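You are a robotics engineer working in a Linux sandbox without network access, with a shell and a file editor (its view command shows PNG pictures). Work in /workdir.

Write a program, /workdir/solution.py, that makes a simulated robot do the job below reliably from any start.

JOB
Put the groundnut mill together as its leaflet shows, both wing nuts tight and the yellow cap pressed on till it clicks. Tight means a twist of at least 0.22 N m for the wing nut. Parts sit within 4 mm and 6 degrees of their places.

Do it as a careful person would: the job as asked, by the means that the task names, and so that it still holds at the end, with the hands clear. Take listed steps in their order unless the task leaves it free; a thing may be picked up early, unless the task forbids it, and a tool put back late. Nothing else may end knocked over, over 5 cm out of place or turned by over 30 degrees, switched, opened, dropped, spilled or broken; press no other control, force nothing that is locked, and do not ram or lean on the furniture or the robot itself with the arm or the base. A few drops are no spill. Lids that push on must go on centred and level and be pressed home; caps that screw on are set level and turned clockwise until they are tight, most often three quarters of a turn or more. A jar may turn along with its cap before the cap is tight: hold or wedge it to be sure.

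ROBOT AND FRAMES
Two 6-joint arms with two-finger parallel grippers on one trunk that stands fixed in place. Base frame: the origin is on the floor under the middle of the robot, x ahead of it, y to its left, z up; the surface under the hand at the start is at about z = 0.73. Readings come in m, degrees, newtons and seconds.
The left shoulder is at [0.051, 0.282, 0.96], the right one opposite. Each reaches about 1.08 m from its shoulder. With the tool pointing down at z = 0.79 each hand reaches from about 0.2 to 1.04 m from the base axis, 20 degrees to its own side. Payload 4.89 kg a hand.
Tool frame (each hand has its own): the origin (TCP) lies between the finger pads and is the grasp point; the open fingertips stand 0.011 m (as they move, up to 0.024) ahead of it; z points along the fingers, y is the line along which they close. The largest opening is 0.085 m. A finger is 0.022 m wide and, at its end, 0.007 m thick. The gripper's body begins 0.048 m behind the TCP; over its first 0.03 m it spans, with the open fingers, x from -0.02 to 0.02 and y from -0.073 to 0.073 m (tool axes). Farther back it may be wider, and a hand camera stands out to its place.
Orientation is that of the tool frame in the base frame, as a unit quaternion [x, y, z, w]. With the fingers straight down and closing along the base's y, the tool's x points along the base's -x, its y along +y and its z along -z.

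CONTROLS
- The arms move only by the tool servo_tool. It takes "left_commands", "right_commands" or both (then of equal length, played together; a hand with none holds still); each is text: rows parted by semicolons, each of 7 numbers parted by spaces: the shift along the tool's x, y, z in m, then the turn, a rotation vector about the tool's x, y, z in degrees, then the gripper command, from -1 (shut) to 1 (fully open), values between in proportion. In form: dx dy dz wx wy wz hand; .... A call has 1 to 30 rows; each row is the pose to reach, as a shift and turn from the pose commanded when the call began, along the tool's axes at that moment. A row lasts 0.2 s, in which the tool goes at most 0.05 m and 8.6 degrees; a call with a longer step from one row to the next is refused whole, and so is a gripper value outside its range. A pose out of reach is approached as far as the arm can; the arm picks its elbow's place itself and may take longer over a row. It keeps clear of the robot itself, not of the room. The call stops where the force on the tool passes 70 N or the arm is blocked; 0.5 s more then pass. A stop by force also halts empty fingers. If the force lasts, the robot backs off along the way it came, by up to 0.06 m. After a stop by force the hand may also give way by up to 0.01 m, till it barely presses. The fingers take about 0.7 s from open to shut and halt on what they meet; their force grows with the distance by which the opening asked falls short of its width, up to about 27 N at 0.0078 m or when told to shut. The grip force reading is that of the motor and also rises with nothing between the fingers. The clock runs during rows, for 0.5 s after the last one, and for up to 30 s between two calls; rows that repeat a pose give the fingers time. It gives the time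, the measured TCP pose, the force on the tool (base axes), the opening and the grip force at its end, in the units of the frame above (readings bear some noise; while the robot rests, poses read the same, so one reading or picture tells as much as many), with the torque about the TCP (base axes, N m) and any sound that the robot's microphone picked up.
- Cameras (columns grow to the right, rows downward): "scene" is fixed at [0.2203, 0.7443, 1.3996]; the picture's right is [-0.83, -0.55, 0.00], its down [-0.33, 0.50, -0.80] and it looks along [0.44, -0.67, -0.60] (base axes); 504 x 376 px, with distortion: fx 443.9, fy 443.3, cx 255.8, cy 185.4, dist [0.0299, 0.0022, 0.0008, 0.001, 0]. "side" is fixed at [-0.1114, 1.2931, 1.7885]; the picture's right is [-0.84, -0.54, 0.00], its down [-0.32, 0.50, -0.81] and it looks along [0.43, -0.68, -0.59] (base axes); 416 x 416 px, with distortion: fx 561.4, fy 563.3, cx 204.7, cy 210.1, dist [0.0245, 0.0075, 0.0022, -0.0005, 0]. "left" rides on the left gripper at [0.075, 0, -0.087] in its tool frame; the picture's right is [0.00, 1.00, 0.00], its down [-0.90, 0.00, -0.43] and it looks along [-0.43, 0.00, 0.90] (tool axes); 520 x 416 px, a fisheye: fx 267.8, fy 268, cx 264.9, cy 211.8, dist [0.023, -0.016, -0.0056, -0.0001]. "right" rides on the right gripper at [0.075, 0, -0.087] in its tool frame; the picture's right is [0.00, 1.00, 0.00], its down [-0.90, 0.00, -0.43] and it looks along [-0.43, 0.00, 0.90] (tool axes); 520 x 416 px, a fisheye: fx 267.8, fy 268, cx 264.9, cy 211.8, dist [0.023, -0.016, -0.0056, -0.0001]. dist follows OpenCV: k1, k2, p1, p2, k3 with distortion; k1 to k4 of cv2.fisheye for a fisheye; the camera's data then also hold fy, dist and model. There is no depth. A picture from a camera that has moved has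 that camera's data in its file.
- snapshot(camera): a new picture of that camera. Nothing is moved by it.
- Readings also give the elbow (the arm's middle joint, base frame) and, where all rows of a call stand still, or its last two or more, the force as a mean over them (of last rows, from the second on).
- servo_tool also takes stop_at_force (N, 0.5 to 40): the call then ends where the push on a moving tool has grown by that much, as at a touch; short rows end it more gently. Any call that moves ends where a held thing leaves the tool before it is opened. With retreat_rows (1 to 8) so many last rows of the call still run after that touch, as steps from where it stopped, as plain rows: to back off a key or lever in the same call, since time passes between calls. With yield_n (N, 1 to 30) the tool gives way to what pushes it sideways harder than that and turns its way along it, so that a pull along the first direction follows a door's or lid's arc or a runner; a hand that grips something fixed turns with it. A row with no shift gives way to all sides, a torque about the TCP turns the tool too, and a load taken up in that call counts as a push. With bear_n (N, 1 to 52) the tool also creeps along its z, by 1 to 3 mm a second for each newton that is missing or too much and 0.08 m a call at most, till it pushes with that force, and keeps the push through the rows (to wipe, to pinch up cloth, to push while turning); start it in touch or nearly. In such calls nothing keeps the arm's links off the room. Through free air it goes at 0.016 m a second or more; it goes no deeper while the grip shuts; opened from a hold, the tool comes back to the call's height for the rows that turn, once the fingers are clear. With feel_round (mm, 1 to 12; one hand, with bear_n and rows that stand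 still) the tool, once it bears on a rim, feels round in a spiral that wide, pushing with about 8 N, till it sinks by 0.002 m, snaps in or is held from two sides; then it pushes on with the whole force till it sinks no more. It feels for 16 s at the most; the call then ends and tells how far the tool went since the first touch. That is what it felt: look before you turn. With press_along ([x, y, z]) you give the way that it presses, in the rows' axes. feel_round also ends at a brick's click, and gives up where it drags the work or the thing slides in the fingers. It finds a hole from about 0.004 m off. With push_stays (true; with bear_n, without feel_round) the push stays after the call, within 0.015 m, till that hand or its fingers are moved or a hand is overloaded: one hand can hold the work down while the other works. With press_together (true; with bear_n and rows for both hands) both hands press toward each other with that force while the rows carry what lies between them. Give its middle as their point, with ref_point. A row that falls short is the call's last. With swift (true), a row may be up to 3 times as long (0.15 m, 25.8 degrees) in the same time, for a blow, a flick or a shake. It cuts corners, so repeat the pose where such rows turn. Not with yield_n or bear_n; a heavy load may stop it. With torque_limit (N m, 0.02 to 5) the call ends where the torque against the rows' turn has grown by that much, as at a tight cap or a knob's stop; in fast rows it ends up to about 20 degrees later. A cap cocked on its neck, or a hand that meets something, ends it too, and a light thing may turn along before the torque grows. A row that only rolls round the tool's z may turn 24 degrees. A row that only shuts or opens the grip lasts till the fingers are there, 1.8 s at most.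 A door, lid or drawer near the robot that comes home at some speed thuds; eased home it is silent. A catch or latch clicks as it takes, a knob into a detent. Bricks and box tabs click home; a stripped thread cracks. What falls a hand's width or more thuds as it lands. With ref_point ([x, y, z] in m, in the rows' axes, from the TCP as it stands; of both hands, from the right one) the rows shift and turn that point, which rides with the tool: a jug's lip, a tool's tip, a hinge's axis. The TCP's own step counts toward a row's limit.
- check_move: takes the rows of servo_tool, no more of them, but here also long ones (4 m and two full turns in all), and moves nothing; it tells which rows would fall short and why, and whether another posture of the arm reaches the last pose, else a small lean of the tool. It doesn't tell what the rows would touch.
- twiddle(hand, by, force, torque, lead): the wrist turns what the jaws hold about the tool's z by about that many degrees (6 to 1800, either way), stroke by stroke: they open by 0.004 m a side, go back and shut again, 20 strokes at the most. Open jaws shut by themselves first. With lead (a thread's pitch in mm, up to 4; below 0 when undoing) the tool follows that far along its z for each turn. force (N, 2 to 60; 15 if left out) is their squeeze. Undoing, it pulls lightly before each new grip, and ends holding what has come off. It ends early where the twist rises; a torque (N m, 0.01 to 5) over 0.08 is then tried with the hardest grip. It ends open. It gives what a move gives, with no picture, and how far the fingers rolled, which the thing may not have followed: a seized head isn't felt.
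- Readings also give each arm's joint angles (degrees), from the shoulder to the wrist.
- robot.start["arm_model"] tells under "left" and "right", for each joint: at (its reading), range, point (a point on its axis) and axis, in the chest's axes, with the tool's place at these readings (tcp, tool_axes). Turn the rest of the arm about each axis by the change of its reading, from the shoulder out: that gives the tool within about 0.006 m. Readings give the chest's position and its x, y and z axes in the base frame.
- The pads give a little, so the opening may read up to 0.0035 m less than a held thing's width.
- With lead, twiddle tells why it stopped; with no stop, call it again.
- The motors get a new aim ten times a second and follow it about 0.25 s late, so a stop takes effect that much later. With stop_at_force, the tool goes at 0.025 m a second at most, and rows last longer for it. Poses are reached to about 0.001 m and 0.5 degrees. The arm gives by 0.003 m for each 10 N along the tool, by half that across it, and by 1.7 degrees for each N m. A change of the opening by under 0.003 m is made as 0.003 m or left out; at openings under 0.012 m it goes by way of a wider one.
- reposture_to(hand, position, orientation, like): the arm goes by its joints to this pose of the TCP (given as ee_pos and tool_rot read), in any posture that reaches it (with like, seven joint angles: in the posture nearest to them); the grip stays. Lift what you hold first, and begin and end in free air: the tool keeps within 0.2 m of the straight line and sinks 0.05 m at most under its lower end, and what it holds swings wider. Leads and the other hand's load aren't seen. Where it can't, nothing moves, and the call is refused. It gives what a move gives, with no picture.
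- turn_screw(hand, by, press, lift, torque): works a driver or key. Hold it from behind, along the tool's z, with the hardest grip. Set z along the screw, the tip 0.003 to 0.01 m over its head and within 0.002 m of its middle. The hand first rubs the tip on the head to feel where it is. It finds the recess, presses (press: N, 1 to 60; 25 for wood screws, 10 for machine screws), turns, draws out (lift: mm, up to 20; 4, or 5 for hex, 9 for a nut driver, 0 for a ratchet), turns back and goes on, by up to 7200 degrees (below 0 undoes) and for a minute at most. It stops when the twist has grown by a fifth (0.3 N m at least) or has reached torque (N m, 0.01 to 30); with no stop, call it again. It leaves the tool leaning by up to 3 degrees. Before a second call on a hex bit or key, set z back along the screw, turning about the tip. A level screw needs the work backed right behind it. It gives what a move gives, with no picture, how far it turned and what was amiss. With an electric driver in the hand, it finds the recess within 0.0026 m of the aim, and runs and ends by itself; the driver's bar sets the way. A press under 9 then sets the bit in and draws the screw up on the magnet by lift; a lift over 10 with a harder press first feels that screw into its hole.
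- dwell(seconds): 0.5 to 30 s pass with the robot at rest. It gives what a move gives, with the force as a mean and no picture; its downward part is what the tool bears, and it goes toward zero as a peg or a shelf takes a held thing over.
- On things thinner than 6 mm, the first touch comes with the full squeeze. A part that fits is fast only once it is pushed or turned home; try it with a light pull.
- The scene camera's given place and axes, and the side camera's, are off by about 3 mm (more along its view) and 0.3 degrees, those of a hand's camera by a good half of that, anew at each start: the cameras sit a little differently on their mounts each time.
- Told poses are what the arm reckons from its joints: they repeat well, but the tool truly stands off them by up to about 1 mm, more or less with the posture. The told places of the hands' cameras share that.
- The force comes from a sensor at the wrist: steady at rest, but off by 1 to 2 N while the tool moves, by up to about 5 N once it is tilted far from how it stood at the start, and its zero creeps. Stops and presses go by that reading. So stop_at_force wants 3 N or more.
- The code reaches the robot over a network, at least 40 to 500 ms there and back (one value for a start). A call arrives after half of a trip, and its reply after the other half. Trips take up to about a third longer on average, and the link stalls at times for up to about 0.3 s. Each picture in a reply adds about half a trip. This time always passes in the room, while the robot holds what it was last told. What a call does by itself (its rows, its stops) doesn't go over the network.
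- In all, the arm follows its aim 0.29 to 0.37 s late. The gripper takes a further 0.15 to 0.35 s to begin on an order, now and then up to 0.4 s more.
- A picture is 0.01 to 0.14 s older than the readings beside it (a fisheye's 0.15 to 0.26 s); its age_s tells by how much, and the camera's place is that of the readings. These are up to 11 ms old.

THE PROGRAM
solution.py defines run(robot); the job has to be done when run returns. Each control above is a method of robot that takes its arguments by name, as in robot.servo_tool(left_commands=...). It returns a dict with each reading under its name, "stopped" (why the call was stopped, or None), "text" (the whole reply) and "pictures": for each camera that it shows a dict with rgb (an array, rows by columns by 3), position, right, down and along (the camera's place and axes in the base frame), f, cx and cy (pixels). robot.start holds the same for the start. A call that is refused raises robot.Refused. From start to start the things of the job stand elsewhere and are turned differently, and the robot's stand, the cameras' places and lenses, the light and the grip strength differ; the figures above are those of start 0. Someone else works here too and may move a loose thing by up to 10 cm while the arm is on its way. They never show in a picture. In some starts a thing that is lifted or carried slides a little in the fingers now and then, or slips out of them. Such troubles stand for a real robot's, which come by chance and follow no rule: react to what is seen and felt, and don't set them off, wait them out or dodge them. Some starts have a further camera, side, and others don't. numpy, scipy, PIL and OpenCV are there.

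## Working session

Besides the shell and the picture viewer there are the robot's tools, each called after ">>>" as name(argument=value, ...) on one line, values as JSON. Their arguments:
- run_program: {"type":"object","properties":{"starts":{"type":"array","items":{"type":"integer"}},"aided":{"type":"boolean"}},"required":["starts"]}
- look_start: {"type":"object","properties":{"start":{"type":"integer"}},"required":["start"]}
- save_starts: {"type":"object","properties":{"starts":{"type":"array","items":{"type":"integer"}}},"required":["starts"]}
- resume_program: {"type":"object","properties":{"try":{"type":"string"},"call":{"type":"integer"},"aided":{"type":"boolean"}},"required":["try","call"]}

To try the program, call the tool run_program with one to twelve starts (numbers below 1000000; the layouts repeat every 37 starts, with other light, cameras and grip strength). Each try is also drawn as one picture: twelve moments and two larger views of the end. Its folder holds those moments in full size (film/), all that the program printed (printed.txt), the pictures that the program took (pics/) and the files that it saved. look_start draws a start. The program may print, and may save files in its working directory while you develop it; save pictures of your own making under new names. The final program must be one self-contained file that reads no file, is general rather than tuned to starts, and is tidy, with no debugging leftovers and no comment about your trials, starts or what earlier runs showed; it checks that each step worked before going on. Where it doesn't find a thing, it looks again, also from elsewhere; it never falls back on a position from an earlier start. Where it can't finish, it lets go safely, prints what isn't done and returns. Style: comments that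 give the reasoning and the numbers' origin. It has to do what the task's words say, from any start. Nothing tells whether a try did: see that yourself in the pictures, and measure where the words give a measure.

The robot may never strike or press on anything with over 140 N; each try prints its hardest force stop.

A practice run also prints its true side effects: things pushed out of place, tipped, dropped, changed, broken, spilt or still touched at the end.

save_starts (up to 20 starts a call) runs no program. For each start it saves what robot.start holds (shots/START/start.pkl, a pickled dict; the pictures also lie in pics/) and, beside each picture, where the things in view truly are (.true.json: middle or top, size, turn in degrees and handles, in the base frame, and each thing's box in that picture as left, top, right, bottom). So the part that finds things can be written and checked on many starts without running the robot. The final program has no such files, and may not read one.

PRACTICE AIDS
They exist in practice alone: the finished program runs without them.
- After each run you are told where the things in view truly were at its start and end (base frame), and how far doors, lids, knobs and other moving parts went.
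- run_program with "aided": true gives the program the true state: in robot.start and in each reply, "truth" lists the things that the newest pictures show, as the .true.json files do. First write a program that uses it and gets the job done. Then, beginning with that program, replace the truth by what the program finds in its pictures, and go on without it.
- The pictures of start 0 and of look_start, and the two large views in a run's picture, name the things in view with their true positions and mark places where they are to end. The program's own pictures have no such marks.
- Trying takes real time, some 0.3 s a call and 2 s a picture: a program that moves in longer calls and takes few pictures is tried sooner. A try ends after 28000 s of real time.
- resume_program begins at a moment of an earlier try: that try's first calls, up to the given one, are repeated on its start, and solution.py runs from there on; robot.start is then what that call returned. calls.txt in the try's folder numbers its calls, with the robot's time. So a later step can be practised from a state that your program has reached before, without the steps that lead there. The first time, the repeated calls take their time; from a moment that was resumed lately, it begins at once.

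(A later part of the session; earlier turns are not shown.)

```bash
cd /workdir && cat src/h_plan.py src/c_gripper.py
```

```text
# ---------------------------------------------------------------------------------- grips and seats

EVERY_WAY = range(0, 360, 15)
PITCHES = (0, 15, -15, 30, -30, 45, -45)

# How a standing part is taken. height: of the pads' lowest corner over the part's foot. yaws: at 0 the fingers
# close along the part's y. gap: room beside each open finger. aside: the grip's distance from the upright axis at x.
Hold = collections.namedtuple('Hold', 'height width yaws gap aside pitches x', defaults=(EVERY_WAY, 0.006, 0.0, PITCHES, 0.0))
HOLDS = {
    PAN: Hold(0.015, 0.047, gap=0.0055),  # too wide for the hand: by its inner tube
    BUSH: Hold(0.027, 0.031),
    SPINDLE: Hold(0.153, 0.013, range(30, 360, 60), gap=0.007),  # on two flats
    BURR: Hold(0.0025, 0.0575),
    WORM: Hold(0.024, 0.024),
    SPACER: Hold(0.046, 0.018),
    PLATE: Hold(0.002, 0.071, (0, 15, -15, 30, -30, 180, 165, -165, 150, -150)),
    HOPPER: Hold(0.047, 0.004, gap=0.007, aside=0.043, pitches=(30, -30, 38, -38, 45, -45)),  # too wide: by its rim
    BRIDGE: Hold(0.002, 0.032, (0, 180)),
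    NUT: Hold(0.0035, 0.0164, (0, 180), gap=0.007),  # its wings stand out at both sides of the pads
    CRANK: Hold(0.009, 0.0256, (90, -90)),  # closing across its arm, the pads would let it swing down
    CAP: Hold(0.003, 0.0223),
}
# Good for moving a part, but not for putting it in its seat: the nut by its wing tips, the crank by its knob.
ROUGH_HOLDS = {NUT: [Hold(height, 0.039, (90, -90)) for height in (0.008, 0.0135)],  # the higher one clears the base
               CRANK: [Hold(0.028, 0.021, (60, 90, 120, -60, -90, -120), x=0.0855)]}

# Where a part that has toppled is taken: points on it, the width there, and whether the fingers have to close along its x.
TOPPLED = {
    BUSH: ([(0, 0, 0.030)], 0.031, False),
    SPINDLE: ([(0, 0, 0.082), (0, 0, 0.092), (0, 0, 0.104)], 0.014, False),  # round its centre of mass, or it swings down
    WORM: ([(0, 0, 0.022)], 0.024, False),
    SPACER: ([(0, 0, 0.034), (0, 0, 0.048)], 0.018, False),
    HOPPER: ([(0, 0, 0.004)], 0.033, False),
    NUT: ([(0, 0, 0.012)], 0.039, True),
    CRANK: ([(0.0855, 0, 0.035)], 0.021, True),
    CAP: ([(0, 0, 0.009)], 0.0223, False),
}

# The leaflet's order. x: along the base. z: of the part's foot over the table.
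# entries: the heights of its foot at which it has to find a post, a hole or a hexagon on the way down.
Seat = collections.namedtuple('Seat', 'kind x z entries')
POST_TOP, SPINDLE_TOP, SMALL_HEX, BIG_HEX = 0.187, 0.2225, 0.212, 0.194
THREAD = 0.0075  # how far over the bridge a wing nut comes to rest on its thread
SEATS = [Seat(BUSH, 0, 0.019, (0.044,)),
         Seat(PAN, 0, 0.014, (0.055, 0.044)),
         Seat(SPINDLE, 0, 0.021, (0.055,)),
         Seat(BURR, 0, 0.061, (SPINDLE_TOP, BIG_HEX)),
         Seat(WORM, 0, 0.076, (SPINDLE_TOP, BIG_HEX)),
         *[Seat(SPACER, x, 0.014, (POST_TOP,)) for x in POSTS],
         Seat(PLATE, 0, 0.078, (SPINDLE_TOP, POST_TOP)),
         Seat(HOPPER, 0, 0.081, (SPINDLE_TOP, 0.116, 0.090)),
         *[Seat(SPACER, x, 0.090, (POST_TOP,)) for x in POSTS],
         Seat(BRIDGE, 0, 0.155, (SPINDLE_TOP, BIG_HEX, POST_TOP)),
         *[Seat(NUT, x, 0.167 + THREAD, (POST_TOP,)) for x in POSTS],
         Seat(CRANK, 0, 0.194, (SPINDLE_TOP, SMALL_HEX)),
         Seat(CAP, 0, 0.216, (SPINDLE_TOP,))]

# pose: of the TCP. held: the part, with its pose in the tool frame. hover: how far over the pose the hand takes its last look.
Grip = collections.namedtuple('Grip', 'cost arm pose held width opening hover')
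# goal: the pose of the part, which the fingers let go of when it is still rise above that.
Plan = collections.namedtuple('Plan', 'cost grip goal rise')


def grip_pose(point, yaw, pitch, width, aside=0.0):
    """The TCP with the pads' lowest corner at the point's height, and most of the pads over the point."""
    sine, cosine = np.sin(np.radians(abs(pitch))), np.cos(np.radians(pitch))
    front = shift(np.sign(pitch) * PAD * (cosine - 1 + abs(pitch) / 45), aside, PAD * sine)
    return shift(*point) @ turn(UP, yaw) @ front @ turn(Y, -pitch) @ DOWN @ shift(z=-fingertip(width))


def is_upright(part):
    return part.pose[2, 2] > 0.97


def grip_poses(part, rough):
    """Yields the TCP's pose, the part's pose once it is gripped, the width and the gap of each way to take a part."""
    kind = part.kind
    if is_upright(part) or kind is HOPPER and not is_standing(part):
        for hold in [HOLDS[kind], *ROUGH_HOLDS.get(kind, []) * rough]:
            for yaw, pitch, aside in itertools.product(hold.yaws, hold.pitches, {hold.aside, -hold.aside}):
                yield part.pose @ grip_pose((hold.x, 0, hold.height), yaw, pitch, hold.width, aside), part.pose, hold.width, hold.gap
        # Fingers that close askew on a wing nut turn it straight.
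        for askew, yaw, pitch in itertools.product((20, -20, 40, -40) * (rough and kind is NUT), (0, 180), PITCHES):
            pose, hold = part.pose @ turn(UP, askew), HOLDS[NUT]
            yield pose @ grip_pose((0, 0, hold.height), yaw, pitch, hold.width), pose, hold.width, hold.gap + abs(askew) / 10000
    elif kind in TOPPLED and (rough or kind not in (NUT, CRANK)):
        points, width, along_x = TOPPLED[kind]
        rolls = kind in (BUSH, WORM, SPACER, CAP) and not is_standing(part)
        # A spacer goes on either end up; the spindle is taken to face the fingers with two flats.
        poses = {SPACER: [part.pose, end_for_end(part)], SPINDLE: [part.pose @ turn(UP, heading(part.pose[2]) + 30)]}
        for pose in poses.get(kind, [part.pose]):
            first = heading(pose[:3, 0]) + 90 if along_x else heading(pose[:3, 2])
            yaws = EVERY_WAY if is_standing(part) and not along_x else (first, first + 180)
            for (x, y, z), yaw, pitch in itertools.product(apply(pose, points), yaws, (*PITCHES, 38, -38, 55, -55)):
                point = x, y, max(z - 0.010, TABLE + 0.002)
                tool = grip_pose(point, yaw, pitch, width)
                # With the camera under the hand, the righted spindle would hide its own foot from it.
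                if rough or kind is not SPINDLE or tool[2, 0] > 0:
                    yield tool, pose, width, 0.007
                for askew in (30, -30) * (rough and rolls):
                    straightened = shift(*point) @ turn(UP, askew) @ inverse(shift(*point))
                    yield straightened @ tool, straightened @ pose, width, 0.016
        for yaw, pitch in itertools.product((90, -90) * (rough and rolls), PITCHES):
            by_its_ends = grip_pose(part.middle - 0.006 * UP, heading(part.pose[:3, 2]) + yaw, pitch, kind.height)
            yield by_its_ends, part.pose, kind.height, 0.007


def strain(arm, pose, relief):
    """A cost for the arm's posture: tilted or nearly stretched, it is less exact. None if it is out of reach or in the way."""
    spare = arm.spare(pose)
    if spare < 0 or relief.lift(arm.limbs(pose), SNUG) > 0:
        return None
    return (180 - lean(pose)) / 15 + max(0, 1 - spare / 0.03) + max(0, abs(arm.posture(pose)[2]) - 120) / 100


def crowding(points, relief):
    """A cost for how near things are to the points; None if they touch."""
    return next((cost for margin, cost in ((ROOMY, 0.0), (SNUG, 0.8), (TIGHT, 2.5)) if relief.lift(points, margin) < -0.0005), None)


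def find_grips(arms, part, relief, rough=False):
    """All grips on the part that an arm can come down to among the things in the relief."""
    own, grips = Relief(part.skin), []
    for pose, part_pose, width, gap in grip_poses(part, rough):
        opening = min(round(width + 2 * gap, 3), OPEN)
        points = apply(pose, hand_points(opening))
        crowded = crowding(points, relief)
        if crowded is None or own.lift(points, TIGHT / 2) > 0:
            continue
        hover = np.clip(own.lift(points, ROOMY) + 0.02, 0.035, 0.07)
        highest = raised(pose, max(hover, relief.lift(points, ROOMY) + 0.012))
        for arm in arms:
            cost = strain(arm, pose, relief)
            if cost is not None and arm.spare(highest) >= 0:
                grips.append(Grip(cost + crowded, arm, pose, Part(part.kind, inverse(pose) @ part_pose), width, opening, hover))
    return grips


def burdens(part, other):
    """Whether a part stands or leans on another one."""
    points = part.skin
    under = other.distance(points[:, None] * (1, 1, 0) + np.outer(TABLE + np.arange(0.003, 0.04, 0.006), UP)) < 0.001
    return other is not part and bool((under & (points[:, 2:] > TABLE + np.arange(0.003, 0.04, 0.006))).any()) and \
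        part.middle[2] > other.middle[2]


def first_with_a_way(plans, relief, above):
    """The cheapest plan for which there is a way from the grip to above the goal."""
    for plan in sorted(plans, key=lambda p: p.cost)[:25]:
        grip = plan.grip
        if grip.arm.route(grip.pose, raised(plan.goal, above) @ inverse(grip.held.pose), relief, carried(grip.width, grip.held), low=True):
            return plan
    return None


def plan_seating(grips, seat, goals, relief):
    """The best of the grips, and of the goals (the seat at each of its turns), for putting a part in its seat.

    Where the hand would meet the spindle or a post it lets go early, once the part is 20 mm past its last entry,
    and the part slides the rest of the way.
    """
    most_rise, above = max(0.0, seat.entries[-1] - 0.02 - seat.z), seat.entries[0] + 0.008 - seat.z
    judged, plans = {}, []

    def judge(grip, pose):
        points = apply(pose, hand_points(grip.opening))
        rise, roomy = (max(0.0, relief.lift(points, margin) + 0.0008) for margin in (TIGHT, SNUG))
        if rise > most_rise + 0.0015 or grip.arm.spare(raised(pose, above)) < 0:
            return None, 0
        rise += 0.003 * (rise > 0.0015)
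        cost = strain(grip.arm, raised(pose, rise), relief)
        unseen = relief.lift(apply(raised(pose, above), SIGHT), SNUG) > 0
        return cost if cost is None else cost + (roomy > rise + 0.002) + 3 * unseen + 10 * rise + 300 * max(0, rise - 0.065), rise

    for grip, goal in itertools.product(grips, goals):
        pose = goal @ inverse(grip.held.pose)
        key = grip.arm.name, grip.opening, *np.round(pose[:3].ravel(), 3)
        if key not in judged:
            judged[key] = judge(grip, pose)
        cost, rise = judged[key]
        if cost is not None:
            rolled = abs(grip.arm.posture(pose)[2] - grip.arm.posture(grip.pose)[2])
            plans.append(Plan(grip.cost + cost + rolled / 400, grip, goal, rise))
    return first_with_a_way(plans, relief, above)


def stances(part, grip):
    """Yields the turns at which a gripped part may be put down, each with the way in which it then lies (0 if it stands).

    A toppled part is turned upright about the line between the pads, or as far as the wrist allows. Or it is laid down
    again, its top toward the robot, so that a hand that leans outward can take it. The spindle cannot stand at all.
    """
    pose = grip.pose @ grip.held.pose
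    pose[:3, 3] = 0
    axis = grip.pose[:3, 1] if is_standing(part) else unit(np.cross(pose[:3, 2], UP))
    if part.kind is not SPINDLE:
        for righted, sign in itertools.product({lean(pose), min(lean(pose), 105), min(lean(pose), 90)}, {1, -1 if lean(pose) > 165 else 1}):
            yield from ((turn(UP, yaw) @ turn(axis, sign * righted) @ pose, 0) for yaw in range(0, 360, 45))
    if not is_standing(part):
        yield from ((turn(UP, way - heading(pose[:3, 2])) @ pose, way) for way in (125, 150, 210, 235))


def plan_staging(grips, part, relief, reserved, area):
    """The best plan for putting a part on a free spot in the area, well within reach.

    reserved is the relief with all that the spot has to keep clear of.
    """
    kind, spots = part.kind, grid((0.45, -0.3, TABLE), (0.9, 0.55, TABLE), 0.015).reshape(-1, 3)
    spots = spots[length((spots - part.middle)[:, :2]) > 0.03 * is_upright(part)]
    free = reserved.CELL * ndimage.distance_transform_edt(reserved.height_map(TIGHT) < TABLE + 0.001)
    wanted = length(kind.high[:2] - kind.low[:2]) / 2 + 0.04

    @functools.cache
    def best_spots(arm, way):
        """A lying part needs room along its length, and beyond its top for the leaning hand."""
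        along = np.linspace(-kind.height / 2, max(kind.height / 2, 0.06), 9) if way else [0]
        covered = [spots + step * turn(UP, way)[:3, 0] for step in along]
        room = np.min([free[reserved.cells(points)] for points in covered], axis=0)
        inside = np.flatnonzero(np.all([area.find_simplex(points[:, :2]) >= 0 for points in covered], axis=0))
        far = np.maximum(length((spots - arm.shoulder)[:, :2]) - 0.78, 0)
        costs = 60 * np.maximum(wanted - room, 0) + 40 * far + 2 * length(spots - part.middle)
        return [(costs[k], spots[k]) for k in inside[np.argsort(costs[inside])[:40:10]]]

    plans = []
    for grip in sorted(grips, key=lambda g: g.cost)[:80]:
        arm, body = grip.arm, carried(grip.opening, grip.held)
        for turned, way in stances(part, grip):
            for spot_cost, spot in best_spots(arm, way):
                goal = shift(*spot[:2]) @ rested(kind, turned)
                tool = goal @ inverse(grip.held.pose)
                cost = strain(arm, tool, relief)
                crowded = None if cost is None else crowding(apply(raised(tool, 0.001), body), reserved)
                if crowded is not None:
                    cost += spot_cost + crowded + lean(goal) / 8 + abs(arm.posture(tool)[2] - arm.posture(grip.pose)[2]) / 400
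                    plans.append(Plan(grip.cost + cost, grip, goal, 0.0))
        # A toppled part is best stood upright at once, which takes one of the dearer, leaning grips.
        if len(plans) > (150 if is_upright(part) else 1000):
            break
    return first_with_a_way(plans, relief, 0.02)


# ---------------------------------------------------------------------------------------- gripper

OPEN = 0.085
PALM = 0.048  # from the TCP back to the gripper's body
PAD = 0.011  # half a finger's width
CAMERA = Box((-0.056, 0.098), (-0.017, 0.017), (-0.116, -0.08))  # with its bracket
SIGHT = np.linspace((0.075, 0, -0.087), (0, 0, 0.01), 40)  # from the lens to the fingertips
DOWN = turn(Y, 180)


def fingertip(opening):
    """How far the tips stand ahead of the TCP: they swing on 57.5 mm links, from 11 mm open to 24 mm shut."""
    return np.sqrt(0.0575 ** 2 - (opening / 2 - 0.0057) ** 2) - 0.0333


class Link:
    """A finger link: a flat bar with round ends between two (y, z) points."""

    def __init__(self, a, b, radius, half_width):
        self.a, self.b, self.radius, self.half_width = np.array(a), np.array(b), radius, half_width
        self.low = np.r_[-half_width, np.minimum(a, b) - radius]
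        self.high = np.r_[half_width, np.maximum(a, b) + radius]

    def distance(self, points):
        p, along = points[..., 1:] - self.a, self.b - self.a
        side = length(p - np.clip(p @ along / (along @ along), 0, 1)[..., None] * along) - self.radius
        end = abs(points[..., 0]) - self.half_width
        return np.hypot(np.maximum(side, 0), np.maximum(end, 0)) + np.minimum(np.maximum(side, end), 0)


def gripper(opening):
    """The hand in the tool frame, without its camera; sizes from the task's text and the hand's own pictures."""
    tip, face = fingertip(opening), opening / 2
    swing = np.arcsin(0.0368 / 0.0575) - np.arcsin((face - 0.0057) / 0.0575)
    knuckle = np.array([face + 0.0078, tip - 0.048])
    back = knuckle + (0.018, -0.0035)
    elbow = np.array([0.0306, -0.0837]) + 0.0318 * np.array([np.cos(swing - 0.13), np.sin(swing - 0.13)])
    solids = [Box((-0.02, 0.02), (-0.03, 0.03), (-0.1, -PALM)), Round(0.038, (-0.15, -0.078))]
    for side in (-1, 1):
        m = np.array([side, 1])
        solids += [Box((-0.011, 0.011), sorted(side * np.array([face, face + 0.007])), (tip - 0.0375, tip)),
                   Link(m * (face + 0.007, tip - 0.012), m * knuckle, 0.005, 0.007),
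                   Link(m * knuckle, m * back, 0.006, 0.008),
                   Link(m * (0.0135, -0.0772), m * knuckle, 0.006, 0.02),
                   Link(m * elbow, m * back, 0.006, 0.014),
                   Link(m * (0.0306, -0.0837), m * elbow, 0.007, 0.014)]
    return Shape(*solids)


@functools.cache
def hand_points(opening):
    """Points about 5 mm apart on the hand and its camera, in the tool frame."""
    points = []
    for solid in (*gripper(opening).solids, CAMERA):
        axes = [np.linspace(a, b, 2 + int((b - a) / 0.005)) for a, b in zip(solid.low, solid.high)]
        block = np.stack(np.meshgrid(*axes), -1).reshape(-1, 3)
        points.append(block[abs(solid.distance(block) + 0.0015) < 0.0025])
    return np.vstack(points)


class FingerEdges:
    """The edges of the wide open fingers that the hand's own camera shows, in the tool frame."""
    ENDS = np.array([[(0.0113, 0.0491, -0.0235), (0.0113, 0.0491, 0.0065)], [(0.0113, 0.0440, -0.0235), (0.0113, 0.0440, 0.0065)],
                     [(0.0108, 0.0440, 0.0079), (0.0108, 0.0490, 0.0079)], [(0.0113, 0.0450, -0.0269), (0.0113, 0.0490, -0.0269)],
                     [(0.0063, 0.0425, 0.0105), (-0.0057, 0.0425, 0.0105)], [(-0.0107, 0.0426, 0.0035), (-0.0107, 0.0426, -0.0175)]])

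    def edges(self, eye):
        ends = np.vstack([self.ENDS, self.ENDS * (1, -1, 1)])
        return np.vstack([np.linspace(a, b, 10) for a, b in ends]), np.repeat(unit(ends[:, 1] - ends[:, 0]), 10, axis=0)

    def hides(self, points, eye):
        return np.zeros(len(points), bool)


FINGER_EDGES = FingerEdges()
```

```bash
cd /workdir && cat src/a_shapes.py src/b_parts.py
```

```text
"""Assembles the groundnut mill in the order of its leaflet.

The hand cameras find every part by fitting a solid model of it to the pictures. A planner chooses
arm, grip and path against those models and a stereo map of everything else on the table. Each part
is lowered by touch and checked in its seat before the next one is fetched; a part that was moved,
dropped or cannot be reached is found again, stood upright or brought nearer.

Lengths are in metres, angles in degrees, poses are 4 x 4 matrices in the base frame.
"""
import collections
import contextlib
import copy
import functools
import itertools

import cv2
import numpy as np
from scipy import ndimage
from scipy.spatial import Delaunay, cKDTree
from scipy.spatial.transform import Rotation

TABLE = 0.730
X, Y, UP = np.eye(3)
inverse = np.linalg.inv  # not the transpose, with which rounding errors would grow from fit to fit


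class Retry(Exception):
    """A step did not work, but can be tried again after a new look."""


class GiveUp(Exception):
    """The job cannot be finished."""


# ------------------------------------------------------------------------------------------ poses

def shift(x=0.0, y=0.0, z=0.0):
    T = np.eye(4)
    T[:3, 3] = x, y, z
    return T


def turn(axis, degrees):
    T = np.eye(4)
    T[:3, :3] = cv2.Rodrigues(np.radians(degrees) * np.asarray(axis, float))[0]
    return T


def apply(T, points):
    return np.asarray(points) @ T[:3, :3].T + T[:3, 3]


def nudge(T, step):
    """T shifted by step[:3] and turned about its own origin by step[3:] (radians), in its own axes."""
    return T @ shift(*step[:3]) @ turn(np.degrees(step[3:]), 1)


def heading(vector):
    return np.degrees(np.arctan2(vector[1], vector[0]))


def yaw_of(T):
    return heading(T[:3, 0])


def lean(T):
    """Angle between the pose's z axis and straight up."""
    return np.degrees(np.arccos(np.clip(T[2, 2], -1, 1)))


def angle_between(A, B):
    return np.degrees(np.arccos(np.clip(((A[:3, :3] * B[:3, :3]).sum() - 1) / 2, -1, 1)))


def wrap(angle, period=360):
    return (angle + period / 2) % period - period / 2


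def length(vectors):
    return np.linalg.norm(vectors, axis=-1)


def unit(vectors):
    return vectors / (length(vectors)[..., None] + 1e-12)


# ----------------------------------------------------------------------------------------- solids

def outline(corners, z, spacing):
    """Points along a closed level polygon, with the unit direction of its sides there."""
    points, directions = [], []
    for a, b in zip(corners, np.roll(corners, -1, axis=0)):
        n = max(1, round(length(b - a) / spacing))
        points.append(a + np.outer((np.arange(n) + 0.5) / n, b - a))
        directions.append(np.tile(unit(b - a), (n, 1)))
    points, directions = np.vstack(points), np.vstack(directions)
    return np.c_[points, np.full(len(points), z)], np.c_[directions, np.zeros(len(points))]


class Box:
    def __init__(self, x, y, z):
        self.low, self.high = np.transpose([x, y, z])

    def distance(self, points):
        """Signed distance, negative inside."""
        q = np.abs(points - (self.low + self.high) / 2) - (self.high - self.low) / 2
        return length(np.maximum(q, 0)) + np.minimum(q.max(-1), 0)

    def rims(self, spacing):
        (x0, y0, z0), (x1, y1, z1) = self.low, self.high
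        corners = np.array([[x0, y0], [x1, y0], [x1, y1], [x0, y1]])
        return [outline(corners, z, spacing) for z in (z0, z1)]

    def flanks(self, eye, spacing):
        return []


class Round:
    """A cylinder, cone or tube along z. Radii are one number or (bottom, top); a hexagon's is to its flats."""

    def __init__(self, radius, z, bore=0.0, x=0.0, hexagon=False, hex_bore=False):
        self.radius, self.bore = np.resize(radius, 2), np.resize(bore, 2)
        self.z, self.centre, self.hexagon, self.hex_bore = z, np.array([x, 0.0]), hexagon, hex_bore
        r = self.radius.max() / (np.cos(np.pi / 6) if hexagon else 1)
        self.low, self.high = np.array([x - r, -r, z[0]]), np.array([x + r, r, z[1]])

    def distance(self, points):
        x, y, z = points[..., 0] - self.centre[0], points[..., 1], points[..., 2]
        round_r = np.hypot(x, y)
        hex_r = np.maximum(abs(x), abs(x) / 2 + abs(y) * np.cos(np.pi / 6)) if self.hexagon or self.hex_bore else 0
        side = (hex_r if self.hexagon else round_r) - np.interp(z, self.z, self.radius)
        if self.bore[0] or self.bore[1]:
            side = np.maximum(side, np.interp(z, self.z, self.bore) - (hex_r if self.hex_bore else round_r))
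        end = np.maximum(self.z[0] - z, z - self.z[1])
        return np.hypot(np.maximum(side, 0), np.maximum(end, 0)) + np.minimum(np.maximum(side, end), 0)

    def corners(self, r, hexagon, spacing):
        n = 6 if hexagon else max(12, round(2 * np.pi * r / spacing))
        a = (np.arange(n) + 0.5) * 2 * np.pi / n
        return self.centre + r / np.cos(np.pi / n) * np.c_[np.cos(a), np.sin(a)]

    def rims(self, spacing):
        """A hexagonal bore gets three times the points: it alone tells how its part is turned."""
        circles = (self.radius, self.hexagon, spacing), (self.bore, self.hex_bore, spacing / (3 if self.hex_bore else 1))
        return [outline(self.corners(r, hexagon, step), z, step) for radii, hexagon, step in circles for r, z in zip(radii, self.z) if r]

    def flanks(self, eye, spacing):
        """The straight lines at which the side turns away from the eye; of a hexagon, its six corners."""
        (r0, r1), (z0, z1) = self.radius, self.z
        if self.hexagon:
            ends = [(c, c) for c in self.corners(r0, True, spacing)]
        else:
            away = eye[:2] - self.centre
            cosine = (r0 + (r1 - r0) * (eye[2] - z0) / (z1 - z0)) / (length(away) + 1e-9)
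            angles = np.radians(heading(away)) + np.arccos(cosine) * np.array([-1, 1]) if abs(cosine) < 1 else []
            ends = [self.centre + np.outer((r0, r1), (np.cos(a), np.sin(a))) for a in angles]
        n = max(1, round((z1 - z0) / spacing))
        t = (np.arange(n)[:, None] + 0.5) / n
        lines = [(np.append(a, z0), np.append(b, z1)) for a, b in ends]
        return [(a + t * (b - a), np.tile(unit(b - a), (n, 1))) for a, b in lines]


class Shape:
    """A union of solids."""

    def __init__(self, *solids):
        self.solids = solids
        self.low = np.min([s.low for s in solids], axis=0)
        self.high = np.max([s.high for s in solids], axis=0)

    def distance(self, points):
        return np.min([s.distance(points) for s in self.solids], axis=0)

    def hides(self, points, eye):
        """Which points the shape screens from the eye; each ray is sampled where it crosses a solid's box."""
        ray = eye - points + 1e-12
        start = 0.0012 / length(ray)
        hidden = np.zeros(len(points), bool)
        for s in self.solids:
            a, b = (s.low - points) / ray, (s.high - points) / ray
            enter, leave = np.maximum(np.minimum(a, b).max(1), start), np.minimum(np.maximum(a, b).min(1), 1)
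            k = np.flatnonzero((leave > enter) & ~hidden)
            if len(k):
                t = np.linspace(enter[k], leave[k], 12, axis=1)
                hidden[k] = (s.distance(points[k, None] + t[..., None] * ray[k, None]) < -0.0002).any(1)
        return hidden


def grid(low, high, spacing):
    """The points of a regular grid that is centred in a box, as an array with one axis per coordinate."""
    axes = [(a + b) / 2 + spacing * (np.arange(n) - (n - 1) / 2)
            for a, b in zip(low, high) for n in [int((b - a) / spacing) + 1]]
    return np.stack(np.meshgrid(*axes, indexing='ij'), -1)


class Kind(Shape):
    """One kind of part, standing as it does in the mill with its foot at z = 0.

    period is the turn about z after which it looks the same (0 if it is round); rests are the ways in
    which it can lie on a table, as an axis and the angle by which it is tipped about it. coloured is
    the piece of it that shows its colour while it stands, where that is not the whole.
    """

    def __init__(self, name, colour, period, solids, rests=(), coloured=None):
        super().__init__(*solids)
        self.name, self.colour, self.period, self.coloured = name, colour, period, coloured or self
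        self.rests = [np.eye(4)] + [turn(*rest) for rest in rests]
        self.height = self.high[2]
        self.spacing = np.clip(length(self.high - self.low) / 40, 0.0012, 0.0025)

        # A rim is an edge of the union where just one of four probes round it lies inside.
        points, directions = map(np.vstack, zip(*[rim for s in solids for rim in s.rims(self.spacing)]))
        out = np.cross(directions, UP)
        inside = sum(self.distance(points + 0.0004 * (a * out + b * UP / 2)) < 0 for a in (-1, 1) for b in (-1, 1))
        self.rim_points, self.rim_directions = points[inside == 1], directions[inside == 1]

        # The skin stands for the part among obstacles: its rims, and a point per 4 mm cell of its faces.
        points = grid(self.low, self.high, 0.0015).reshape(-1, 3)
        points = points[abs(self.distance(points) + 0.0007) < 0.0008]
        self.skin = np.vstack([self.rim_points, points[np.unique(points // 0.004, axis=0, return_index=True)[1]]])

    def edges(self, eye):
        """Points and directions of the edges that an eye (in the part's frame) may see."""
        flanks = [f for s in self.solids for f in s.flanks(eye, self.spacing)]
        points, directions = map(np.vstack, zip((self.rim_points, self.rim_directions), *flanks))
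        return points, directions


# ------------------------------------------------------------------------------------------ parts
# Sizes were measured on the parts, with the hand cameras and the fingers' opening.

POSTS = (-0.068, 0.068)
ON_SIDE, UPSIDE_DOWN = (Y, 90), (Y, 180)


def bar(hub, bore, arm):
    """The plate and the bridge: a ring with two arms that end in eyes for the posts."""
    z = (0.0003, 0.0114)
    return [Round(hub, z, bore), Box((bore + 0.002, 0.060), (-arm, arm), z), Box((-0.060, -bore - 0.002), (-arm, arm), z),
            *[Round(0.0128, z, 0.0044, x) for x in POSTS]]


BASE = Kind('base', 'red', 180, [Box((-0.0873, 0.0873), (-0.0573, 0.0573), (0, 0.0122)), Round(0.0203, (0.0122, 0.043), 0.011),
                                 *[Round(0.0035, (0.0122, 0.1864), x=x) for x in POSTS]],
            coloured=Box((-0.0875, 0.0875), (-0.0575, 0.0575), (0.006, 0.014)))
PAN = Kind('pan', 'steel', 0, [Round((0.0494, 0.050), (0, 0.0337), 0.0466), Round(0.048, (0, 0.003), 0.021),
                               Round(0.0235, (0, 0.0262), 0.0209)], [UPSIDE_DOWN], Round(0.050, (0.028, 0.035)))
BUSH = Kind('bush', 'yellow', 0, [Round(0.010, (0, 0.0343), 0.0063), Round((0.0153, 0.0159), (0.026, 0.0354), 0.0076)],
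            [(Y, 77), UPSIDE_DOWN])
SPINDLE = Kind('spindle', 'steel', 60, [Round(0.0058, (0, 0.034)), Round(0.0128, (0.0345, 0.040)),
                                        Round(0.0066, (0.040, 0.173), hexagon=True), Round(0.0046, (0.173, 0.191), hexagon=True),
                                        Round(0.0029, (0.191, 0.2008))],
               [(Y, a) for a in (93, 83, 73, 103, 113)], Round(0.013, (0.038, 0.043)))
BURR = Kind('burr', 'dark', 60, [Round(0.029, (0.0003, 0.0147), 0.0067, hex_bore=True)])
WORM = Kind('worm', 'steel', 60, [Round((0.0115, 0.0105), (0.001, 0.0395), 0.0067, hex_bore=True)], [ON_SIDE])
SPACER = Kind('spacer', 'dark', 0, [Round(0.0087, (0, 0.0638), 0.0044)], [ON_SIDE, (Y, 70)])
PLATE = Kind('plate', 'red', 180, bar(0.0357, 0.018, 0.0098))
HOPPER = Kind('hopper', 'steel', 0, [Round(0.0152, (0, 0.009), 0.014), Round((0.0152, 0.044), (0.009, 0.047), (0.014, 0.0412)),
                                     Round(0.0441, (0.047, 0.0598), 0.0412)], [(Y, 59), UPSIDE_DOWN], Round(0.0445, (0.050, 0.061)))
BRIDGE = Kind('bridge', 'blue', 180, bar(0.0158, 0.0083, 0.0089))
NUT = Kind('wing nut', 'yellow', 180, [Round(0.0085, (0, 0.0098), 0.004), Box((-0.0194, -0.010), (-0.0019, 0.0019), (0.007, 0.0173)),
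                                       Box((0.010, 0.0194), (-0.0019, 0.0019), (0.007, 0.0173))], [(X, 125), UPSIDE_DOWN])
CRANK = Kind('crank', 'dark', 360, [Round(0.013, (0, 0.0164), 0.0046, hex_bore=True), Box((0.010, 0.096), (-0.0076, 0.0076), (0, 0.0063)),
                                    Round(0.011, (0.0063, 0.058), x=0.0855)], [(X, 92), (X, -92)],
             Shape(Round(0.013, (0, 0.016)), Box((0, 0.075), (-0.007, 0.007), (0, 0.006))))
CAP = Kind('cap', 'yellow', 0, [Round(0.0109, (0, 0.012), 0.003), Round(0.0109, (0.012, 0.0172))], [ON_SIDE, UPSIDE_DOWN])
# The board in which the spindle stands, with a peg for a spacer at each corner.
HOLDER = Kind('holder', None, 90, [Box((-0.061, 0.061), (-0.061, 0.061), (0, 0.012)), Round(0.0157, (0.012, 0.040), 0.0065),
                                   *[Box(x, y, (0.012, 0.028)) for x, y in itertools.product([(-0.047, -0.041), (0.041, 0.047)], repeat=2)]])
```

```bash
cd /workdir && cat src/y_debug.py && grep -n "STEP\|RETRY" runs/033_start32/log.txt | tail -32
```

```text
# ---- development only
import pickle, time, traceback
np.set_printoptions(precision=4, suppress=True, linewidth=250)
LOG = open('log.txt', 'w')
DBG = dict(t=0.0, n=0, truth=[], records=[], calls=0)
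NAMES = {'base': 'mill base', 'pan': 'paste pan', 'bush': 'spindle bush', 'spindle': 'mill spindle', 'burr': 'grinding burr', 'worm': 'feed worm',
         'spacer': 'post spacer', 'plate': 'grinding plate', 'hopper': 'mill hopper', 'bridge': 'mill bridge', 'wing nut': 'wing nut',
         'crank': 'mill crank', 'cap': 'spindle cap'}


def log(*a):
    print('%6.1f' % DBG['t'], *a, file=LOG, flush=True)


def note_call(arm, steps, options, reply):
    DBG['t'] = reply['time_s']; DBG['calls'] += 1
    extra = [l[:150] for l in reply['text'].split('\n') if not l.startswith(('left_', 'right_', 'chest', 'time_s', 'left joints', 'right joints', 'stops so far'))]
    extra = ['F' if 'as much as was asked' in e else e for e in extra]
    log('   .', DBG['calls'] + DBG['n'], arm.name[0], len(steps), arm.pose[:3, 3], 'roll %.1f tilt %.1f' % (arm.posture(arm.pose)[2], 180 - lean(arm.pose)), 'w %.4f' % arm.opening,
        'F', reply[arm.name + '_force'], 'tw %.2f' % arm.twist, list(options), extra or '')


def note_view(arm, reply):
    view = View(reply['pictures'][arm.name], arm)
    DBG['n'] += 1
    view.id, view.truth = DBG['n'], reply.get('truth') or []
    pic = dict(reply['pictures'][arm.name]); pic['rgb'] = cv2.imencode('.png', pic['rgb'])[1]
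    pickle.dump(dict(pic=pic, arm=arm.name, pose=arm.pose, opening=arm.opening, mount=arm.mount, truth=view.truth), open('v%03d.pkl' % view.id, 'wb'))
    return view


def versus(part, views):
    c = [t for v in views for t in v.truth if t['name'] == NAMES.get(part.kind.name)]
    if not c:
        return ''
    t = min(c, key=lambda t: length(part.middle - t['centre']))
    yaw = ' yaw %.1f' % wrap(heading(part.pose[:3, 0]) - t['yaw'], part.kind.period) if part.kind.period else ''
    return 'ERR %s%s tilt %s/%.1f' % (((part.middle - t['centre']) * 1000).round(1), yaw, t['tilt'], lean(part.pose))


def note(tag, **k):
    part, views, msg = k.get('part'), k.get('views', []), ''
    if part is not None:
        msg += '%s %s' % (part.kind.name, part.middle)
    if 'support' in k:
        msg += ' sup %.2f' % k['support']
    if 'before' in k:
        d = part.middle - Part(part.kind, k['before']).middle
        if 'arm' in k:
            d = d @ k['arm'].pose[:3, :3]
        R = part.pose[:3, :3] @ k['before'][:3, :3].T
        msg += ' moved %s rot %s' % ((d * 1000).round(1), (Rotation.from_matrix(R).as_rotvec(degrees=True) @ (k['arm'].pose[:3, :3] if 'arm' in k else np.eye(3))).round(1))
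    if part is not None and views:
        msg += ' ' + versus(part, views)
    if tag == 'plan':
        p = k['plan']; g = p.grip; T = p.goal @ inverse(g.held.pose)
        msg += ' %s cost %.1f/%.1f tilt %.0f->%.0f roll %.0f->%.0f rise %.3f goal %s' % (g.arm.name, g.cost, p.cost, 180 - lean(g.pose), 180 - lean(T), g.arm.posture(g.pose)[2], g.arm.posture(T)[2], p.rise, p.goal[:3, 3])
    if tag == 'survey':
        DBG['survey'] = views
    if tag == 'found':
        job = k['job']
        for p in job.parts:
            msg += '\n          %s %s lean %.0f %s' % (p.kind.name, p.middle, lean(p.pose), versus(p, DBG['survey']))
        msg += '\n          hemmed ' + str([(p.kind.name, p.middle.round(3)) for p in job.hemmed_in])
        DBG['job'] = job
    for key in ('why', 'miss', 'colour', 'foot', 'through', 'turned', 'zero', 'clicked', 'top'):
        if key in k:
            msg += ' %s %s' % (key, round(k[key], 4) if isinstance(k[key], float) else k[key])
    log(tag.upper(), msg, [v.id for v in views][:4] or '', 'cpu %.0f' % time.process_time())
    job = DBG.get('job')
    DBG['records'].append(dict(tag=tag, t=DBG['t'], views=[v.id for v in views], part=part and (part.kind.name, part.pose), before=k.get('before'), support=k.get('support'), extra={a: b for a, b in k.items() if isinstance(b, (float, str, bool))},
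                               mill=job and [(p.kind.name, p.pose) for p in job.mill], loose=job and [(p.kind.name, p.pose) for p in job.loose + job.holder],
                               surfaces=job.surfaces.astype(np.float32) if tag == 'found' else None))


RESUME = None
DEFAULTS = {}
STOP_AT = None
STATES = {}


def freeze(o):
    if isinstance(o, Kind): return ('#kind', o.name)
    if isinstance(o, Part): return ('#part', id(o), o.kind.name, o.pose.copy(), o.studied)
    if isinstance(o, Arm): return ('#arm', o.name)
    if isinstance(o, (list, set)): return type(o)(freeze(x) for x in o)
    return copy.deepcopy(o) if isinstance(o, np.random.Generator) else o


def checkpoint(job, step):
    calls = DBG['calls'] + DBG['n']
    STATES[calls] = dict(job={k: freeze(v) if k != 'first_look' else ([], []) for k, v in vars(job).items()}, step=step.__name__, dbg={k: DBG[k] for k in ('t', 'n', 'calls')},
                         arms=[{k: freeze(v) for k, v in vars(a).items() if k != 'robot'} for a in job.arms])
    if STOP_AT is not None and job.done >= STOP_AT:
        raise GiveUp('test ends')
    if step.__name__ == 'recover' or len(job.mill) <= job.done + 1 or job.seat.kind in (NUT, CAP):
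        log('STEP', calls, step.__name__, job.done, job.seat.kind.name)


def resumed(job, step):
    return getattr(job, RESUME['step']) if RESUME else step


real_init = Job.__init__


def thawing_init(job, robot):
    if not RESUME:
        return real_init(job, robot)
    kinds = {k.name: k for k in globals().values() if isinstance(k, Kind)}
    arms, parts = {n: Arm.__new__(Arm) for n in ('left', 'right')}, {}

    def thaw(o):
        if isinstance(o, tuple) and o and isinstance(o[0], str):
            if o[0] == '#kind': return kinds[o[1]]
            if o[0] == '#arm': return arms[o[1]]
            p = parts.setdefault(o[1], Part(kinds[o[2]], o[3])); p.studied = o[4]
            return p
        return type(o)(thaw(x) for x in o) if isinstance(o, (list, set)) else o
    for d in RESUME['arms']:
        vars(arms[d['name']]).update({k: thaw(v) for k, v in d.items()}, robot=robot)
    vars(job).update({k: thaw(v) for k, v in RESUME['job'].items()})
    DBG.update(RESUME['dbg'], job=job, survey=[])
    views = []
    for d in RESUME['first'][0]:
        d['pic']['rgb'] = cv2.imdecode(d['pic']['rgb'], 1)
        views.append(View(d['pic'], arms[d['arm']]))
        views[-1].hand = Part(gripper(d['opening']), d['pose'])
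    job.first_look = views, [Part(kinds[n], T) for n, T in RESUME['first'][1]]
    for k, v in DEFAULTS.items():
        vars(job).setdefault(k, v)


Job.__init__ = thawing_init
real_run = run


def run(robot):
    try:
        real_run(robot)
    except BaseException:
        log(traceback.format_exc())
        print(traceback.format_exc()[-600:])
    pickle.dump(DBG['records'], open('records.pkl', 'wb'))
    pickle.dump(STATES, open('states.pkl', 'wb'))
    log('END')
1:   0.0 STEP 0 survey 0 bush
54:  84.9 STEP 55 advance 0 bush
86: 165.9 STEP 81 advance 1 pan
119: 232.5 STEP 108 advance 2 spindle
151: 292.9 STEP 134 advance 3 burr
185: 367.7 STEP 161 advance 4 worm
198: 396.3 RETRY  why the worm is not where it was  cpu 35
199: 396.3 STEP 171 recover 4 worm
250: 478.2 STEP 223 advance 4 worm
283: 552.4 STEP 250 advance 5 spacer
308: 600.3 STEP 270 advance 6 spacer
335: 657.4 STEP 291 advance 7 plate
364: 708.5 STEP 314 advance 8 hopper
391: 763.2 STEP 336 advance 9 spacer
416: 812.5 STEP 356 advance 10 spacer
450: 883.1 STEP 383 advance 11 bridge
463: 910.3 STEP 394 advance 11 bridge
464: 910.3 RETRY  why there is no way to take the bridge  cpu 58
465: 910.3 STEP 394 recover 11 bridge
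516: 989.3 STEP 446 advance 11 bridge
550:1050.0 STEP 473 advance 12 wing nut
574:1090.4 STEP 492 advance 12 wing nut
669:1278.2 STEP 571 advance 13 wing nut
693:1318.3 STEP 590 advance 13 wing nut
789:1502.5 STEP 670 advance 14 crank
817:1552.0 STEP 693 advance 15 cap
841:1596.2 STEP 712 advance 15 cap
```

```bash
cd /workdir && cat lg.py summ.py t_a.py && ls runs/033_start32 | grep -v "^v[0-9]"
```

```text
"""python3 lg.py RUN START t0 t1 [notags|tag regex]"""
import sys,re
run,s,t0,t1=sys.argv[1],sys.argv[2],float(sys.argv[3]),float(sys.argv[4]); pat=sys.argv[5] if len(sys.argv)>5 else ''
keep=False
for l in open(f'/workdir/runs/{run}_start{s}/log.txt'):
    m=re.match(r' *(\d+\.\d) ',l)
    if m: keep=t0<=float(m.group(1))<=t1 and (re.search(pat,l) if pat else ' SETTLE' not in l)
    if keep:
        l=re.sub(r' +cpu.*','',l.rstrip()).replace("'stop_at_force'",'S').replace("'bear_n', 'press_along', 'feel_round'",'feel').replace("'bear_n', 'press_along'",'press').replace('the left tool went since the first touch','went').replace('the right tool went since the first touch','went')
        l=re.sub(r'stopped in row \d+ \(\w+ hand\): ','',l); l=re.sub(r'; the commanded pose.*?\'','\'',l); l=l.replace(' []','').replace("it sank and bears again, or is held from two sides",'sank')
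        print(re.sub(r' +',' ',l).replace('[ ','[').replace(' ]',']')[:230])
"""python3 summ.py RUN [v]: one short report for each start of a run"""
import sys,glob,re
for d in sorted(glob.glob(f'/workdir/runs/{sys.argv[1]}_*'),key=lambda d:int(d.split('start')[-1])):
    try: L=open(d+'/log.txt').read().split('\n')
    except OSError: print(d,'no log'); continue
    ev=[]; feel=0; cur=''
    for l in L:
        w=l.split()
        if len(w)<2: continue
        if w[1]=='.':
            if 'feel_round' in l: feel+=1
            if 'heard: thud' in l: ev.append(f'thud@{w[0][:-2]}({cur})')
            continue
        if w[1]=='PLAN': cur=w[2]
        if w[1]=='RETRY': ev.append('\n    %s R: %s;'%(w[0][:-2],re.sub(r' +cpu.*','',l.split(' why ')[1])[:90]))
        if w[1]=='TIGHT': ev.append('nut(%s)'%re.sub(r' +cpu.*','',l.split('TIGHT')[1]).strip().replace('turned ','').replace('zero ',''))
        if 'Error' in l: ev.append('\n    '+l[:200])
    t=[l.split()[0] for l in L if l.split()[1:2]==['END']]
    print(d.split('start')[-1],'t',t,'feel',feel,open(d+'/printed.txt').read().strip().split('\n')[-1][:110],' '.join(ev))
from dev import *
import sys
def show(run,ids,name='a',parts=None,n=3):
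    ims=[]
    for i in ids:
        v=view_of(run,i); im=np.ascontiguousarray(v.rgb.clip(0,255).astype(np.uint8))
        for p in (parts or {}).get(i,[]):
            e=Edges(p,[v])
            for u in v.project(e.points)[::2]: cv2.circle(im,tuple(np.round(u).astype(int)),0,(0,255,0),-1)
        ims.append(im[::-1,::-1])
    return ims
def last_parts(run,ids):
    out={}
    for r in records(run):
        if r['part'] and r['tag'] in('toppled','refit','load','seated'):
            for i in r['views']: out[i]=[Part(BYNAME[r['part'][0]],r['part'][1])]
    return out
if __name__=='__main__':
    ims=[]
    for a in sys.argv[1:]:
        run,ids=a.split(':'); ids=list(map(int,ids.split(',')))
        ims+=show(run,ids,parts=last_parts(run,ids))
    save('a',tile(ims,3))
calls.txt
film
film.png
log.txt
pics
printed.txt
records.pkl
solution.py
states.pkl
```

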